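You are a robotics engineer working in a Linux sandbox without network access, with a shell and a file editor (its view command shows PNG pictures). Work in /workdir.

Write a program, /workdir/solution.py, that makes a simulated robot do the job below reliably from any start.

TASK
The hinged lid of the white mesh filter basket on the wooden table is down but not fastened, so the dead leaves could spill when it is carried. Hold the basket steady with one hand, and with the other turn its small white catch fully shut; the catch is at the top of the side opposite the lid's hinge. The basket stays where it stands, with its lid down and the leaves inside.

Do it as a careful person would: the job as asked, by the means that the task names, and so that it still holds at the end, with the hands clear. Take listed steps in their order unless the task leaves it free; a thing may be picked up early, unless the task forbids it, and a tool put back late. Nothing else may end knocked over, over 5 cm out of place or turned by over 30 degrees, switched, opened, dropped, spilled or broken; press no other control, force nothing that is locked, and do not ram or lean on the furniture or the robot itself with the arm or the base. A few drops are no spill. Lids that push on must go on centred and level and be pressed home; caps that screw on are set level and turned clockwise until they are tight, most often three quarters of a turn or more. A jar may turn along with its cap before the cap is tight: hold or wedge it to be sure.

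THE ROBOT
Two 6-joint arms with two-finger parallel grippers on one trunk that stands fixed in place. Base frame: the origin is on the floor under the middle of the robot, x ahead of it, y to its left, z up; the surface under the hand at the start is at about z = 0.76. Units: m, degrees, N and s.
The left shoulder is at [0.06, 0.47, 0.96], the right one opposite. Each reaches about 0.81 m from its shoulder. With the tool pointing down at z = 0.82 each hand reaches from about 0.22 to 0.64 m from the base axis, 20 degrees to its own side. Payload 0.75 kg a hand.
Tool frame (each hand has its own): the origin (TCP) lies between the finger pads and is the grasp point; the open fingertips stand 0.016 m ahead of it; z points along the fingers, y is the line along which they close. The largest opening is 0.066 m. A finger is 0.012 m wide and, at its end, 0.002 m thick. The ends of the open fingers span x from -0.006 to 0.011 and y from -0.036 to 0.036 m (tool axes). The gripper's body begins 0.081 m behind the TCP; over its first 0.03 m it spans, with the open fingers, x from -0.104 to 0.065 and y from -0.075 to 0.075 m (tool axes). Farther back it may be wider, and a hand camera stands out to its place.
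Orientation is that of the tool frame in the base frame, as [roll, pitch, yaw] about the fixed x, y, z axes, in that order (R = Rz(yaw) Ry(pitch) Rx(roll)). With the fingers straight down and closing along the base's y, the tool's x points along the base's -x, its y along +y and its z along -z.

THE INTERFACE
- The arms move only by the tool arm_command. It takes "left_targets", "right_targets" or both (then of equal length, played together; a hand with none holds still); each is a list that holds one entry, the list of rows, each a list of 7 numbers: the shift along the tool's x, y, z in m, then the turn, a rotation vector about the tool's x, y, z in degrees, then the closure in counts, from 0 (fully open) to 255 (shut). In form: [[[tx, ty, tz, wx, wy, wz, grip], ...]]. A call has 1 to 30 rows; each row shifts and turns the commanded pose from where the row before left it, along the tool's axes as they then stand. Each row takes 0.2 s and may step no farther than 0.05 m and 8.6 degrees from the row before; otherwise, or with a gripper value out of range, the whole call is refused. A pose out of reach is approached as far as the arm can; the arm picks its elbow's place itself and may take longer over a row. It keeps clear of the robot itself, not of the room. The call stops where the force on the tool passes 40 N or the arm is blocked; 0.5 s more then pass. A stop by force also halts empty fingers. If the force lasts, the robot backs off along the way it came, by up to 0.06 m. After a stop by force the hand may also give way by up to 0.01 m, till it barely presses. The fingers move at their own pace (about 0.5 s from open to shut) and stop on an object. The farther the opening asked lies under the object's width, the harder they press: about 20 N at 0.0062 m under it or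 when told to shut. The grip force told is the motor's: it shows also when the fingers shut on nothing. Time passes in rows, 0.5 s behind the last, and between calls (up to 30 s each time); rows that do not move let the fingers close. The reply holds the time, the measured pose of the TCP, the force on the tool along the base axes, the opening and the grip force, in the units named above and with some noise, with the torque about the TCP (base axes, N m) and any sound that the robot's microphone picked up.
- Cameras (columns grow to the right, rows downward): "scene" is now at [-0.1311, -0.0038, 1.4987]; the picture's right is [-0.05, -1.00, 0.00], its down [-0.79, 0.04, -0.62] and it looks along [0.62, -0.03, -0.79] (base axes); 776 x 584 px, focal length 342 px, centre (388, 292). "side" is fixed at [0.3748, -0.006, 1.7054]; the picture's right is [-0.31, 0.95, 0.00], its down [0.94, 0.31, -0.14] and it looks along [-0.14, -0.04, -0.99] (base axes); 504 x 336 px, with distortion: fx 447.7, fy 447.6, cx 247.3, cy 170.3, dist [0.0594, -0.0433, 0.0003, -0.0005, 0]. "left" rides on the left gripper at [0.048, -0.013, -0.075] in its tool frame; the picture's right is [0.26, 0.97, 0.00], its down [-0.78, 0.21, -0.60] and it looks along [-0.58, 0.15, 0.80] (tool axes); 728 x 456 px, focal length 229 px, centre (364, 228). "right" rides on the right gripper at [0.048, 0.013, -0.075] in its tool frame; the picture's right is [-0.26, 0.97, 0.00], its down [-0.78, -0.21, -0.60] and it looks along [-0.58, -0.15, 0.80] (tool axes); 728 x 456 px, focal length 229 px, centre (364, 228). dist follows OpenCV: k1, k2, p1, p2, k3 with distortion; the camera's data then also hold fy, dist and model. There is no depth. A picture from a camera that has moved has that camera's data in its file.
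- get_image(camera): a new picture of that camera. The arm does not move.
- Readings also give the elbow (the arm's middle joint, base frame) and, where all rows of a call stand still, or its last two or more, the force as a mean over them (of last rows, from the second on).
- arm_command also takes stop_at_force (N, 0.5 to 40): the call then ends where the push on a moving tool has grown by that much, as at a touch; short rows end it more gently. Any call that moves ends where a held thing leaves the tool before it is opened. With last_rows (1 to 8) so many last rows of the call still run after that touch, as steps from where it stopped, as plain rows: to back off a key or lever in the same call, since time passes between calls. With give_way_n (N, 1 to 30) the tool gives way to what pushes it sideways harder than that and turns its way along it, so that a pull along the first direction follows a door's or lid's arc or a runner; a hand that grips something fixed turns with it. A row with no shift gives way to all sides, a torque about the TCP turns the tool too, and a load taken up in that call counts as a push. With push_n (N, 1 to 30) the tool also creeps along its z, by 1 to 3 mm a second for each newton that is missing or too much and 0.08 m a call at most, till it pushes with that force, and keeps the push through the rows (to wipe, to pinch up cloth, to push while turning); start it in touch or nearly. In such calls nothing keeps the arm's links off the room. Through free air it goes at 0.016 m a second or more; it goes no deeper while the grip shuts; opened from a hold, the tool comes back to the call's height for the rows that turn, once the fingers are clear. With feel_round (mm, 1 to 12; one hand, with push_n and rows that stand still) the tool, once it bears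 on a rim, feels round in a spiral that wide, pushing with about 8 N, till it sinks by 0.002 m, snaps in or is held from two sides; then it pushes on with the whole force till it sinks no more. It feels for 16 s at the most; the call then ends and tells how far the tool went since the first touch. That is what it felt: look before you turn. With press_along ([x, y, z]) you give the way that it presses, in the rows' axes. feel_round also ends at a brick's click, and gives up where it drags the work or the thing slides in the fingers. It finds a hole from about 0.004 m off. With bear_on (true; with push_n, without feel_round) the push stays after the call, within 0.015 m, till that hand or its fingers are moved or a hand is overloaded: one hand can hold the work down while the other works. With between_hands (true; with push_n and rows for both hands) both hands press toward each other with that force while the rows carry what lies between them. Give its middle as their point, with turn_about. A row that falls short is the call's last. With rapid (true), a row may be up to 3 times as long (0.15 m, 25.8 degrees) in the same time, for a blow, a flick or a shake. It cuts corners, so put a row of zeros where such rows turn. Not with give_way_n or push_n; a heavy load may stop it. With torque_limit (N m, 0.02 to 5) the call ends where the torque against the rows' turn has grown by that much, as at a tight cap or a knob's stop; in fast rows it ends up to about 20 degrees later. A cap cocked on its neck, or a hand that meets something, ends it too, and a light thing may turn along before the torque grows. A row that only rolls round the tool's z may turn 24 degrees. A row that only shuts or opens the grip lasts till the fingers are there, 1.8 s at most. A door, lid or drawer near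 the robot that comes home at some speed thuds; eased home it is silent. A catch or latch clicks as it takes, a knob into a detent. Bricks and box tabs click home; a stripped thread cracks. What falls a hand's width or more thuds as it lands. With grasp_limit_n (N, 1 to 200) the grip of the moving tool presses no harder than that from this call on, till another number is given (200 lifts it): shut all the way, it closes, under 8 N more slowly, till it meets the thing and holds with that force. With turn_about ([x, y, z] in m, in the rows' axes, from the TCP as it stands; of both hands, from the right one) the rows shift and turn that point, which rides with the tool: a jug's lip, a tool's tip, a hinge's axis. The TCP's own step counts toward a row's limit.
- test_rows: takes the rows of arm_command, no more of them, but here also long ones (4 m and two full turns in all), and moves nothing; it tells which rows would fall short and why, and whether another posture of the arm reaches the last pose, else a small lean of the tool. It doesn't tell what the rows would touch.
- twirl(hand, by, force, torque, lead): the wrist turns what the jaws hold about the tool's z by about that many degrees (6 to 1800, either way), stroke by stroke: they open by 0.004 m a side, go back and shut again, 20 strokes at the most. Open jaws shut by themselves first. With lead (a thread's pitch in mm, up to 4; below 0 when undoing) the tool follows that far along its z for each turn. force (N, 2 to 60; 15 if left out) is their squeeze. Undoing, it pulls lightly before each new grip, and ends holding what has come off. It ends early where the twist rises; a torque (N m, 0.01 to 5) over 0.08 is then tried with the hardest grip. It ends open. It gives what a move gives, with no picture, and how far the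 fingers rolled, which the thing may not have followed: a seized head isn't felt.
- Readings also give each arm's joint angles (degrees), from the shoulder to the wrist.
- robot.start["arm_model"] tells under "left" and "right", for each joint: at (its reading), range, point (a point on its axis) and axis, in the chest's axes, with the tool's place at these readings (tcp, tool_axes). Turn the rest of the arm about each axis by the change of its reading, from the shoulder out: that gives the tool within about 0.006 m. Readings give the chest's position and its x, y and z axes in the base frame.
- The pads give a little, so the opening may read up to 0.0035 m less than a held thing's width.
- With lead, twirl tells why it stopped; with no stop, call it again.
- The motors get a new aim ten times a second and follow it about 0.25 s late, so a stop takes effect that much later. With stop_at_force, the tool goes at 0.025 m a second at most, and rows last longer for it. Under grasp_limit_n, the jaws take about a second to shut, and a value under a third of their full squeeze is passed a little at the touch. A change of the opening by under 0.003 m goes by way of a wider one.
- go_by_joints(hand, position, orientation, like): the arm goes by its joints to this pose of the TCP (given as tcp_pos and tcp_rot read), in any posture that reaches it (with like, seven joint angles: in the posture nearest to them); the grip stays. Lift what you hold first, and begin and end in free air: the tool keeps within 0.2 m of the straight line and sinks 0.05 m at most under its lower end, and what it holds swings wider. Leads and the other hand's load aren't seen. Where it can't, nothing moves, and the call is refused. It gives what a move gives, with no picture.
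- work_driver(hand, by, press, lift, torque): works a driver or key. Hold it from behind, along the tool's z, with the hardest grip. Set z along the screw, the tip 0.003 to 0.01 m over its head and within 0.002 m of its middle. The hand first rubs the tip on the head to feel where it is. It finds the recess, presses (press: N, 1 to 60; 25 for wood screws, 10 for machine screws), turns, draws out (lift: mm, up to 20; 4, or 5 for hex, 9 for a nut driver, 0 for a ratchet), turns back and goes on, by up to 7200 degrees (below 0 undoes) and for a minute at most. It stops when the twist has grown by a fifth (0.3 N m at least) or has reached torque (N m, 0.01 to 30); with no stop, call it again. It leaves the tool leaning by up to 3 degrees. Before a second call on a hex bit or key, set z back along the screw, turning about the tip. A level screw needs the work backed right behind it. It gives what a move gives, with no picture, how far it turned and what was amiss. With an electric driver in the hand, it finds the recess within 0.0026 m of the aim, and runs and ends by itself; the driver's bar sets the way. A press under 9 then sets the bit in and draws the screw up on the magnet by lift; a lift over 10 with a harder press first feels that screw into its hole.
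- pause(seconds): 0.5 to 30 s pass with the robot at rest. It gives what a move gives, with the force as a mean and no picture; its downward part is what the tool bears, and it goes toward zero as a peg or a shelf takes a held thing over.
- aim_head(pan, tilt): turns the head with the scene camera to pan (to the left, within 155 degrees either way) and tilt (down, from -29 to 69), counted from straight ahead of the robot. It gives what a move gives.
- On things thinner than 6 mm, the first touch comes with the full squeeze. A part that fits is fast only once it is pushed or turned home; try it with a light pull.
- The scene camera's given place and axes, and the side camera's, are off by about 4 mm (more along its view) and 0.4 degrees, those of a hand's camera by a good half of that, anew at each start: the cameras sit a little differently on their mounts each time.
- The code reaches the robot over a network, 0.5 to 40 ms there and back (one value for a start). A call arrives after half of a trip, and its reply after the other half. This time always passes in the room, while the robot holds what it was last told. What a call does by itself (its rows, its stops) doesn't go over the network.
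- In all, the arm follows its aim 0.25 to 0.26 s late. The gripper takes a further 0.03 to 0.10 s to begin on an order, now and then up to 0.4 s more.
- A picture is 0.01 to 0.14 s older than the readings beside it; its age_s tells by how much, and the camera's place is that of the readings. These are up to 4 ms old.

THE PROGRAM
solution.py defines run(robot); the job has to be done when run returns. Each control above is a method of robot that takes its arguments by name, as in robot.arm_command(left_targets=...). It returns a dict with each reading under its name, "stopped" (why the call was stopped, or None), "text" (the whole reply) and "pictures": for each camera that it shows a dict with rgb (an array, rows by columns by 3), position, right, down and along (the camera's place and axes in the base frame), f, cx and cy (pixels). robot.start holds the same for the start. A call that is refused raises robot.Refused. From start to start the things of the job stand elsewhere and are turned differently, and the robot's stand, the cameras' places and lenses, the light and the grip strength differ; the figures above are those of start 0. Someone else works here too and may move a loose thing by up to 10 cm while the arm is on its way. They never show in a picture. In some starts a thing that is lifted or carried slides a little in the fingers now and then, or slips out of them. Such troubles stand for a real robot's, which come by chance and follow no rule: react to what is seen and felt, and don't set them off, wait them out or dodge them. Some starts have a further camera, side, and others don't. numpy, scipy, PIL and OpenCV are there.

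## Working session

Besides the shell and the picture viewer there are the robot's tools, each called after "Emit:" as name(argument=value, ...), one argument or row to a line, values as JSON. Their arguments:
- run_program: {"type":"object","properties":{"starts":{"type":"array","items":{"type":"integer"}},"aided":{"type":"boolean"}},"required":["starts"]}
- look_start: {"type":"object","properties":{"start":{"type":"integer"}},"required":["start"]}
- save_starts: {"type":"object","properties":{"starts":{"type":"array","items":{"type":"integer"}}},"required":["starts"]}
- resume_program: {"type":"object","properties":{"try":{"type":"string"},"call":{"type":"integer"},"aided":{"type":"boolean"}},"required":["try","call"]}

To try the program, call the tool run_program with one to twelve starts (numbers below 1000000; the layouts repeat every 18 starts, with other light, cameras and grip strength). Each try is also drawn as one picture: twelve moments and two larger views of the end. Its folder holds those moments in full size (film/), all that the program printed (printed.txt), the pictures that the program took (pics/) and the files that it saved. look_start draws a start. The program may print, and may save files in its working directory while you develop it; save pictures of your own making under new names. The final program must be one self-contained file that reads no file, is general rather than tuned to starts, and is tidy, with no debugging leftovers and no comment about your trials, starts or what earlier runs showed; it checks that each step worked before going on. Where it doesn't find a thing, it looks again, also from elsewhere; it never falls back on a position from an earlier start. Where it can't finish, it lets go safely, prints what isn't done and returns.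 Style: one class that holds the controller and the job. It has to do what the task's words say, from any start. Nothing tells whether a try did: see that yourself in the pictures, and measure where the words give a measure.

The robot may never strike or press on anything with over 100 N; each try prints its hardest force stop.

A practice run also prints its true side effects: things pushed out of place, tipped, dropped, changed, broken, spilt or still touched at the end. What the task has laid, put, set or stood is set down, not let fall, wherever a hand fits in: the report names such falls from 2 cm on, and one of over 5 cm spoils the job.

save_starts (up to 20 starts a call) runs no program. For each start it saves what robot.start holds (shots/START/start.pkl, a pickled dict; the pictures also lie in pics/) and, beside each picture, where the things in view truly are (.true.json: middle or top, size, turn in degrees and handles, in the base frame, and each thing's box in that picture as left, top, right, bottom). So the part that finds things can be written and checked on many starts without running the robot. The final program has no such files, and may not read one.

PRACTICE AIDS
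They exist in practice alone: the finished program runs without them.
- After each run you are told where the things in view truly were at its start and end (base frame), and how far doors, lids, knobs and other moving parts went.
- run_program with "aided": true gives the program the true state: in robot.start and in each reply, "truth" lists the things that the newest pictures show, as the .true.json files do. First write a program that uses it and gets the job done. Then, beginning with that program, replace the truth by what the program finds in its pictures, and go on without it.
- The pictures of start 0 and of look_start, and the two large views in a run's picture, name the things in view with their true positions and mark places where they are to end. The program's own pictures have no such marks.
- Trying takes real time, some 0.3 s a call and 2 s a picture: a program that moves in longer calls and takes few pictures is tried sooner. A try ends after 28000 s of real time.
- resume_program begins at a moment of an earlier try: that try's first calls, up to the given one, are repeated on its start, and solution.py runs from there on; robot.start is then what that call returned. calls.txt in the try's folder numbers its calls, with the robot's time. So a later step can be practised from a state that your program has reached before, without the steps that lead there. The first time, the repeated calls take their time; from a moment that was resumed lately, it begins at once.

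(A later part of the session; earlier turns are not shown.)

Emit:
run_program(
  starts=[2000,2001,2002,2003,2004,2005],
  aided=true,
)

```text
start 2000: the program ran to its end; ended at 137 s after 93 calls; force stops 0; side effects: none; picture: runs/032_start2000/film.png
truly, at the start (base frame, m): filter basket middle [0.435, -0.088, 0.839], turned 38.0 degrees; filter basket catch middle [0.496, -0.029, 0.921], turned to 0.0 degrees (shut 90.0, open 0.0); filter basket lid middle [0.433, -0.087, 0.91], turned to -0.0 degrees (shut 0.0, open 120.0); dead leaf middle [0.424, -0.027, 0.771], turned -12.0 degrees; dead leaf middle [0.387, -0.082, 0.771], turned 78.0 degrees; dead leaf middle [0.435, -0.127, 0.771], turned 28.0 degrees; dead leaf middle [0.454, -0.156, 0.771], turned 58.0 degrees; dead leaf middle [0.488, -0.089, 0.771], turned 50.0 degrees; dead leaf middle [0.509, -0.116, 0.771], turned 23.0 degrees; right hood latch middle [0.7, -0.386, 1.106], turned to 0.0 degrees (shut 90.0, open 0.0)
truly, at the end (base frame, m): filter basket middle [0.437, -0.086, 0.839], turned 40.0 degrees; filter basket catch middle [0.496, -0.03, 0.921], turned to 90.0 degrees (shut 90.0, open 0.0); filter basket lid middle [0.434, -0.085, 0.91], turned to -0.0 degrees (shut 0.0, open 120.0); large o-ring middle [0.36, 0.48, 0.762], turned 90.0 degrees; dead leaf middle [0.457, -0.154, 0.771], turned 60.0 degrees; spray bottle trigger middle [0.402, 0.636, 0.985], turned to -0.0 degrees (shut 0.0, open 20.0); dead leaf middle [0.437, -0.125, 0.771], turned 30.0 degrees; dead leaf middle [0.388, -0.081, 0.771], turned 80.0 degrees; rear right guide roller middle [0.587, -0.317, 0.788], turned to -0.0 degrees (shut 0.0, open 360.0); right hood latch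 middle [0.7, -0.386, 1.106], turned to 0.0 degrees (shut 90.0, open 0.0); cleaner hood middle [0.66, -0.495, 0.998], turned to 80.0 degrees (shut 0.0, open 100.0); dead leaf middle [0.511, -0.112, 0.771], turned 25.0 degrees; dead leaf middle [0.489, -0.085, 0.771], turned 52.0 degrees; dead leaf middle [0.424, -0.025, 0.771], turned -11.0 degrees; small o-ring middle [0.42, 0.56, 0.762], turned 90.0 degrees; control box middle [0.59, 0.5, 0.843], turned 90.0 degrees
truly, parts that move: filter basket catch turns from 90 (shut) to 0 (open) degrees: 0 at the start, 0 to 90 on the way, 90 at the end; filter basket lid turns from 0 (shut) to 120 (open) degrees: -0 at the start, -0 to -0 on the way, -0 at the end; right hood latch turns from 90 (shut) to 0 (open) degrees: 0 at the start, 0 to 0 on the way, 0 at the end; spray bottle trigger turns from 0 (shut) to 20 (open) degrees: -0 at the start, -0 to -0 on the way, -0 at the end; rear right guide roller turns from 0 (shut) to 360 (open) degrees: -0 at the start, -0 to -0 on the way, -0 at the end; cleaner hood turns from 0 (shut) to 100 (open) degrees: 80 at the start, 80 to 80 on the way, 80 at the end; rear right wheel turns from 0 (shut) to 360 (open) degrees: -0 at the start, -0 to -0 on the way, -0 at the end; front right wheel turns from 0 (shut) to 360 (open) degrees: -0 at the start, -0 to -0 on the way, -0 at the end
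The fake: find [-83.2 -41.2   0. ] -16
Setback: the basket has been moved
The catch is shut and the basket stands 3 mm from where it was found.

start 2001: the program ran to its end; ended at 134 s after 100 calls; force stops 0; side effects: none; picture: runs/032_start2001/film.png
truly, at the start (base frame, m): filter basket middle [0.425, -0.065, 0.839], turned 127.0 degrees; filter basket catch middle [0.368, -0.002, 0.921], turned to 0.0 degrees (shut 90.0, open 0.0); filter basket lid middle [0.424, -0.067, 0.91], turned to -0.0 degrees (shut 0.0, open 120.0); dead leaf middle [0.364, -0.075, 0.771], turned 77.0 degrees; dead leaf middle [0.418, -0.113, 0.771], turned 167.0 degrees; dead leaf middle [0.464, -0.066, 0.771], turned 117.0 degrees; dead leaf middle [0.427, -0.012, 0.771], turned 139.0 degrees; dead leaf middle [0.455, 0.008, 0.771], turned 112.0 degrees; dead leaf middle [0.494, -0.047, 0.771], turned 147.0 degrees; rear right guide roller middle [0.587, -0.367, 0.788], turned to -0.0 degrees (shut 0.0, open 360.0)
truly, at the end (base frame, m): filter basket middle [0.424, -0.066, 0.839], turned 127.0 degrees; filter basket catch middle [0.371, -0.004, 0.921], turned to 90.0 degrees (shut 90.0, open 0.0); filter basket lid middle [0.423, -0.068, 0.91], turned to -0.0 degrees (shut 0.0, open 120.0); spray bottle trigger middle [0.403, 0.586, 0.985], turned to -0.0 degrees (shut 0.0, open 20.0); large o-ring middle [0.36, 0.43, 0.762], turned 90.0 degrees; dead leaf middle [0.417, -0.114, 0.771], turned 167.0 degrees; dead leaf middle [0.363, -0.076, 0.771], turned 77.0 degrees; small o-ring middle [0.42, 0.51, 0.762], turned 90.0 degrees; spray bottle middle [0.39, 0.62, 0.895], turned 110.0 degrees; rear right guide roller middle [0.587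, -0.367, 0.788], turned to -0.0 degrees (shut 0.0, open 360.0); control box middle [0.59, 0.45, 0.843], turned 90.0 degrees; dead leaf middle [0.463, -0.067, 0.771], turned 117.0 degrees; right hood latch middle [0.7, -0.436, 1.106], turned to 0.0 degrees (shut 90.0, open 0.0); power switch middle [0.649, 0.372, 0.841], turned to -14.0 degrees (shut -14.0, open 14.0); dead leaf middle [0.426, -0.014, 0.771], turned 139.0 degrees; dead leaf middle [0.493, -0.049, 0.771], turned 147.0 degrees
truly, parts that move: filter basket catch turns from 90 (shut) to 0 (open) degrees: 0 at the start, 0 to 90 on the way, 90 at the end; filter basket lid turns from 0 (shut) to 120 (open) degrees: -0 at the start, -0 to -0 on the way, -0 at the end; rear right guide roller turns from 0 (shut) to 360 (open) degrees: -0 at the start, -0 to -0 on the way, -0 at the end; power switch turns from -14 (shut) to 14 (open) degrees: -14 at the start, -14 to -14 on the way, -14 at the end; test dial turns from -50 (shut) to 50 (open) degrees: 0 at the start, 0 to 0 on the way, 0 at the end; right hood latch turns from 90 (shut) to 0 (open) degrees: 0 at the start, 0 to 0 on the way, 0 at the end; cleaner hood turns from 0 (shut) to 100 (open) degrees: 80 at the start, 80 to 80 on the way, 80 at the end; spray bottle trigger turns from 0 (shut) to 20 (open) degrees: -0 at the start, -0 to -0 on the way, -0 at the end
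The fake: find [-32.2 -31.7   0. ] 18
Setback: the right hand does not see the lid where it should be
The catch is shut and the basket stands 2 mm from where it was found.

start 2002: the program ran to its end; ended at 138 s after 96 calls; force stops 0; side effects: none; picture: runs/032_start2002/film.png
truly, at the start (base frame, m): filter basket middle [0.491, -0.04, 0.839], turned 150.0 degrees; filter basket catch middle [0.414, -0.005, 0.921], turned to 0.0 degrees (shut 90.0, open 0.0); filter basket lid middle [0.491, -0.042, 0.91], turned to -0.0 degrees (shut 0.0, open 120.0); dead leaf middle [0.439, -0.073, 0.771], turned 100.0 degrees; dead leaf middle [0.503, -0.087, 0.771], turned -170.0 degrees; dead leaf middle [0.49, 0.039, 0.771], turned 135.0 degrees; dead leaf middle [0.473, 0.009, 0.771], turned 162.0 degrees; dead leaf middle [0.527, -0.026, 0.771], turned 140.0 degrees; dead leaf middle [0.547, 0.003, 0.771], turned 170.0 degrees; large o-ring middle [0.36, 0.43, 0.762], turned 90.0 degrees; rear right guide roller middle [0.587, -0.367, 0.788], turned to -0.0 degrees (shut 0.0, open 360.0); power switch middle [0.649, 0.372, 0.841], turned to -14.0 degrees (shut -14.0, open 14.0)
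truly, at the end (base frame, m): filter basket middle [0.492, -0.04, 0.839], turned 150.0 degrees; filter basket catch middle [0.418, -0.004, 0.921], turned to 90.0 degrees (shut 90.0, open 0.0); spray bottle trigger middle [0.402, 0.586, 0.985], turned to -0.0 degrees (shut 0.0, open 20.0); large o-ring middle [0.36, 0.43, 0.762], turned 90.0 degrees; filter basket lid middle [0.492, -0.042, 0.91], turned to -0.0 degrees (shut 0.0, open 120.0); small o-ring middle [0.42, 0.51, 0.762], turned 90.0 degrees; spray bottle middle [0.39, 0.62, 0.895], turned 110.0 degrees; dead leaf middle [0.439, -0.073, 0.771], turned 100.0 degrees; control box middle [0.59, 0.45, 0.843], turned 90.0 degrees; rear right guide roller middle [0.587, -0.367, 0.788], turned to -0.0 degrees (shut 0.0, open 360.0); dead leaf middle [0.504, -0.087, 0.771], turned -170.0 degrees; power switch middle [0.649, 0.372, 0.841], turned to -14.0 degrees (shut -14.0, open 14.0); right hood latch middle [0.7, -0.436, 1.106], turned to 0.0 degrees (shut 90.0, open 0.0); dead leaf middle [0.49, 0.039, 0.771], turned 135.0 degrees; cleaner hood middle [0.66, -0.545, 0.998], turned to 80.0 degrees (shut 0.0, open 100.0); rear right wheel middle [0.672, -0.365, 0.835], turned to -0.0 degrees (shut 0.0, open 360.0)
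truly, parts that move: filter basket catch turns from 90 (shut) to 0 (open) degrees: 0 at the start, 0 to 90 on the way, 90 at the end; filter basket lid turns from 0 (shut) to 120 (open) degrees: -0 at the start, -0 to -0 on the way, -0 at the end; rear right guide roller turns from 0 (shut) to 360 (open) degrees: -0 at the start, -0 to -0 on the way, -0 at the end; power switch turns from -14 (shut) to 14 (open) degrees: -14 at the start, -14 to -14 on the way, -14 at the end; spray bottle trigger turns from 0 (shut) to 20 (open) degrees: -0 at the start, -0 to -0 on the way, -0 at the end; right hood latch turns from 90 (shut) to 0 (open) degrees: 0 at the start, 0 to 0 on the way, 0 at the end; cleaner hood turns from 0 (shut) to 100 (open) degrees: 80 at the start, 80 to 80 on the way, 80 at the end; rear right wheel turns from 0 (shut) to 360 (open) degrees: -0 at the start, -0 to -0 on the way, -0 at the end
The fake: find [53. 31.  0.] 15
Setback: the basket has been moved
The catch is shut and the basket stands 2 mm from where it was found.

start 2003: the program ran to its end; ended at 103 s after 77 calls; force stops 0; side effects: none; picture: runs/032_start2003/film.png
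truly, at the start (base frame, m): filter basket middle [0.403, -0.012, 0.839], turned -136.0 degrees; filter basket catch middle [0.348, -0.077, 0.921], turned to 0.0 degrees (shut 90.0, open 0.0); filter basket lid middle [0.405, -0.013, 0.91], turned to -0.0 degrees (shut 0.0, open 120.0); dead leaf middle [0.378, 0.054, 0.771], turned -116.0 degrees; dead leaf middle [0.4, 0.026, 0.771], turned -146.0 degrees; dead leaf middle [0.351, -0.016, 0.771], turned -124.0 degrees; dead leaf middle [0.452, -0.014, 0.771], turned -96.0 degrees; dead leaf middle [0.42, -0.072, 0.771], turned 174.0 degrees; rear right guide roller middle [0.587, -0.317, 0.788], turned to -0.0 degrees (shut 0.0, open 360.0); right hood latch middle [0.7, -0.386, 1.106], turned to 0.0 degrees (shut 90.0, open 0.0); rear right wheel middle [0.672, -0.316, 0.835], turned to -0.0 degrees (shut 0.0, open 360.0); cleaner hood middle [0.66, -0.495, 0.998], turned to 80.0 degrees (shut 0.0, open 100.0); large o-ring middle [0.36, 0.48, 0.762], turned 90.0 degrees
truly, at the end (base frame, m): filter basket middle [0.403, -0.013, 0.839], turned -137.0 degrees; filter basket catch middle [0.348, -0.073, 0.921], turned to 89.6 degrees (shut 90.0, open 0.0); filter basket lid middle [0.406, -0.014, 0.91], turned to -0.0 degrees (shut 0.0, open 120.0); large o-ring middle [0.36, 0.48, 0.762], turned 90.0 degrees; spray bottle trigger middle [0.403, 0.636, 0.985], turned to -0.0 degrees (shut 0.0, open 20.0); dead leaf middle [0.42, -0.073, 0.771], turned 173.0 degrees; dead leaf middle [0.379, 0.053, 0.771], turned -117.0 degrees; rear right guide roller middle [0.587, -0.317, 0.788], turned to -0.0 degrees (shut 0.0, open 360.0); right hood latch middle [0.7, -0.386, 1.106], turned to 0.0 degrees (shut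 90.0, open 0.0); cleaner hood middle [0.66, -0.495, 0.998], turned to 80.0 degrees (shut 0.0, open 100.0); dead leaf middle [0.4, 0.025, 0.771], turned -147.0 degrees; small o-ring middle [0.42, 0.56, 0.762], turned 90.0 degrees; control box middle [0.59, 0.5, 0.843], turned 90.0 degrees; dead leaf middle [0.452, -0.016, 0.771], turned -97.0 degrees; rear right wheel middle [0.672, -0.316, 0.835], turned to -0.0 degrees (shut 0.0, open 360.0); spray bottle middle [0.39, 0.67, 0.895], turned 110.0 degrees
truly, parts that move: filter basket catch turns from 90 (shut) to 0 (open) degrees: 0 at the start, 0 to 90 on the way, 89.6 at the end; filter basket lid turns from 0 (shut) to 120 (open) degrees: -0 at the start, -0 to -0 on the way, -0 at the end; rear right guide roller turns from 0 (shut) to 360 (open) degrees: -0 at the start, -0 to -0 on the way, -0 at the end; right hood latch turns from 90 (shut) to 0 (open) degrees: 0 at the start, 0 to 0 on the way, 0 at the end; rear right wheel turns from 0 (shut) to 360 (open) degrees: -0 at the start, -0 to -0 on the way, -0 at the end; cleaner hood turns from 0 (shut) to 100 (open) degrees: 80 at the start, 80 to 80 on the way, 80 at the end; power switch turns from -14 (shut) to 14 (open) degrees: -14 at the start, -14 to -14 on the way, -14 at the end; spray bottle trigger turns from 0 (shut) to 20 (open) degrees: -0 at the start, -0 to -0 on the way, -0 at the end
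The fake: find [70.1 20.2  0. ] -5
Setback: the basket has been moved
The catch is shut and the basket stands 2 mm from where it was found.

start 2004: the program ran to its end; ended at 136 s after 89 calls; force stops 0; side effects: none; picture: runs/032_start2004/film.png
truly, at the start (base frame, m): filter basket middle [0.492, -0.025, 0.839], turned 161.0 degrees; filter basket catch middle [0.409, -0.006, 0.921], turned to 0.0 degrees (shut 90.0, open 0.0); filter basket lid middle [0.493, -0.027, 0.91], turned to -0.0 degrees (shut 0.0, open 120.0); dead leaf middle [0.447, -0.067, 0.771], turned 111.0 degrees; dead leaf middle [0.513, -0.069, 0.771], turned -159.0 degrees; dead leaf middle [0.464, 0.02, 0.771], turned 173.0 degrees; dead leaf middle [0.525, -0.005, 0.771], turned 151.0 degrees; dead leaf middle [0.476, 0.052, 0.771], turned 146.0 degrees; rear right guide roller middle [0.587, -0.217, 0.788], turned to -0.0 degrees (shut 0.0, open 360.0); dead leaf middle [0.539, 0.027, 0.771], turned -179.0 degrees; rear right wheel middle [0.672, -0.216, 0.835], turned to -0.0 degrees (shut 0.0, open 360.0); right hood latch middle [0.7, -0.286, 1.106], turned to 0.0 degrees (shut 90.0, open 0.0); cleaner hood middle [0.66, -0.395, 0.998], turned to 80.0 degrees (shut 0.0, open 100.0)
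truly, at the end (base frame, m): filter basket middle [0.493, -0.025, 0.839], turned 161.0 degrees; filter basket catch middle [0.414, -0.003, 0.921], turned to 90.0 degrees (shut 90.0, open 0.0); filter basket lid middle [0.493, -0.027, 0.91], turned to -0.0 degrees (shut 0.0, open 120.0); cleaner hood middle [0.66, -0.395, 0.998], turned to 80.0 degrees (shut 0.0, open 100.0); right hood latch middle [0.7, -0.286, 1.106], turned to 0.0 degrees (shut 90.0, open 0.0); dead leaf middle [0.447, -0.067, 0.771], turned 111.0 degrees; rear right guide roller middle [0.587, -0.217, 0.788], turned to -0.0 degrees (shut 0.0, open 360.0); large o-ring middle [0.36, 0.58, 0.762], turned 90.0 degrees; dead leaf middle [0.476, 0.052, 0.771], turned 146.0 degrees; dead leaf middle [0.513, -0.069, 0.771], turned -159.0 degrees; dead leaf middle [0.465, 0.02, 0.771], turned 173.0 degrees; rear right wheel middle [0.672, -0.216, 0.835], turned to -0.0 degrees (shut 0.0, open 360.0)
truly, parts that move: filter basket catch turns from 90 (shut) to 0 (open) degrees: 0 at the start, 0 to 90 on the way, 90 at the end; filter basket lid turns from 0 (shut) to 120 (open) degrees: -0 at the start, -0 to -0 on the way, -0 at the end; rear right guide roller turns from 0 (shut) to 360 (open) degrees: -0 at the start, -0 to -0 on the way, -0 at the end; rear right wheel turns from 0 (shut) to 360 (open) degrees: -0 at the start, -0 to -0 on the way, -0 at the end; right hood latch turns from 90 (shut) to 0 (open) degrees: 0 at the start, 0 to 0 on the way, 0 at the end; cleaner hood turns from 0 (shut) to 100 (open) degrees: 80 at the start, 80 to 80 on the way, 80 at the end; front right wheel turns from 0 (shut) to 360 (open) degrees: -0 at the start, -0 to -0 on the way, -0 at the end; right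 intake flap turns from 0 (shut) to 70 (open) degrees: -0 at the start, -0 to -0 on the way, -0 at the end
The fake: second [-66.2 -13.8   0. ] 9
Setback: the basket has been moved
The catch is shut and the basket stands 0 mm from where it was found.

start 2005: the program ran to its end; ended at 160 s after 122 calls; force stops 0; side effects: none; picture: runs/032_start2005/film.png
truly, at the start (base frame, m): filter basket middle [0.489, 0.044, 0.839], turned -117.0 degrees; filter basket catch middle [0.459, -0.035, 0.921], turned to 0.0 degrees (shut 90.0, open 0.0); filter basket lid middle [0.491, 0.045, 0.91], turned to -0.0 degrees (shut 0.0, open 120.0); dead leaf middle [0.443, 0.098, 0.771], turned -96.0 degrees; dead leaf middle [0.411, 0.038, 0.771], turned -132.0 degrees; dead leaf middle [0.441, 0.023, 0.771], turned -104.0 degrees; dead leaf middle [0.473, 0.08, 0.771], turned -126.0 degrees; dead leaf middle [0.535, 0.059, 0.771], turned -77.0 degrees; dead leaf middle [0.525, -0.006, 0.771], turned -167.0 degrees; rear right guide roller middle [0.587, -0.317, 0.788], turned to -0.0 degrees (shut 0.0, open 360.0); right hood latch middle [0.7, -0.386, 1.106], turned to 0.0 degrees (shut 90.0, open 0.0); large o-ring middle [0.36, 0.48, 0.762], turned 90.0 degrees
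truly, at the end (base frame, m): filter basket middle [0.489, 0.045, 0.839], turned -116.0 degrees; filter basket catch middle [0.458, -0.03, 0.921], turned to 90.0 degrees (shut 90.0, open 0.0); filter basket lid middle [0.492, 0.046, 0.91], turned to -0.0 degrees (shut 0.0, open 120.0); large o-ring middle [0.36, 0.48, 0.762], turned 90.0 degrees; spray bottle trigger middle [0.403, 0.636, 0.985], turned to -0.0 degrees (shut 0.0, open 20.0); dead leaf middle [0.442, 0.099, 0.771], turned -96.0 degrees; rear right guide roller middle [0.587, -0.317, 0.788], turned to -0.0 degrees (shut 0.0, open 360.0); dead leaf middle [0.473, 0.08, 0.771], turned -126.0 degrees; right hood latch middle [0.7, -0.386, 1.106], turned to 0.0 degrees (shut 90.0, open 0.0); dead leaf middle [0.411, 0.038, 0.771], turned -131.0 degrees; cleaner hood middle [0.66, -0.495, 0.998], turned to 80.0 degrees (shut 0.0, open 100.0); small o-ring middle [0.42, 0.56, 0.762], turned 90.0 degrees; control box middle [0.59, 0.5, 0.843], turned 90.0 degrees; dead leaf middle [0.441, 0.023, 0.771], turned -104.0 degrees; power switch middle [0.649, 0.422, 0.841], turned to -14.0 degrees (shut -14.0, open 14.0); rear right wheel middle [0.672, -0.316, 0.835], turned to -0.0 degrees (shut 0.0, open 360.0)
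truly, parts that move: filter basket catch turns from 90 (shut) to 0 (open) degrees: 0 at the start, 0 to 90 on the way, 90 at the end; filter basket lid turns from 0 (shut) to 120 (open) degrees: -0 at the start, -0 to -0 on the way, -0 at the end; rear right guide roller turns from 0 (shut) to 360 (open) degrees: -0 at the start, -0 to -0 on the way, -0 at the end; right hood latch turns from 90 (shut) to 0 (open) degrees: 0 at the start, 0 to 0 on the way, 0 at the end; power switch turns from -14 (shut) to 14 (open) degrees: -14 at the start, -14 to -14 on the way, -14 at the end; cleaner hood turns from 0 (shut) to 100 (open) degrees: 80 at the start, 80 to 80 on the way, 80 at the end; rear right wheel turns from 0 (shut) to 360 (open) degrees: -0 at the start, -0 to -0 on the way, -0 at the end; spray bottle trigger turns from 0 (shut) to 20 (open) degrees: -0 at the start, -0 to -0 on the way, -0 at the end
The fake: find [-63.7 -58.9   0. ] 9
Setback: the left hand does not see the lid where it should be
The catch is shut and the basket stands 1 mm from where it was found.
```

```bash
cd /workdir && cp job.py solution.py && cmp solution.py runs/031_start1816/solution.py && echo "solution.py is the version that ran 1800-1817"
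cat > strip.py <<'EOF'
import sys, glob, json, numpy as np, cv2
from PIL import Image
sys.path.insert(0, '.')
rows = []
for d, hand in (("runs/030_start1808", "right"), ("runs/031_start1813", "left"), ("runs/031_start1816", "right")):
    fs = sorted(glob.glob(f"{d}/pics/*_{hand}.png"))[2:]
    print(d, [f.split('/')[-1][:3] for f in fs])
    tiles = []
    for f in fs:
        im = np.array(Image.open(f).convert("RGB"))[110:290, 274:454]
        im = np.ascontiguousarray(im)
        cv2.putText(im, d[-4:] + " " + f.split('/')[-1][:3], (3, 14), 0, 0.5, (255, 255, 0), 1)
        tiles.append(im)
    while len(tiles) % 7: tiles.append(np.zeros_like(tiles[0]))
    for i in range(0, len(tiles), 7): rows.append(np.hstack(tiles[i:i + 7]))
Image.fromarray(np.vstack(rows)).save("strip_far.png")
EOF
python strip.py
```

```text
solution.py is the version that ran 1800-1817
runs/030_start1808 ['040', '052', '063', '074', '085', '088', '112']
runs/031_start1813 ['032', '045', '050', '058', '075', '085', '092', '106', '118', '125', '131', '148']
runs/031_start1816 ['034', '043', '048', '059', '070', '081', '092', '103', '121', '127', '135', '144', '157']
```

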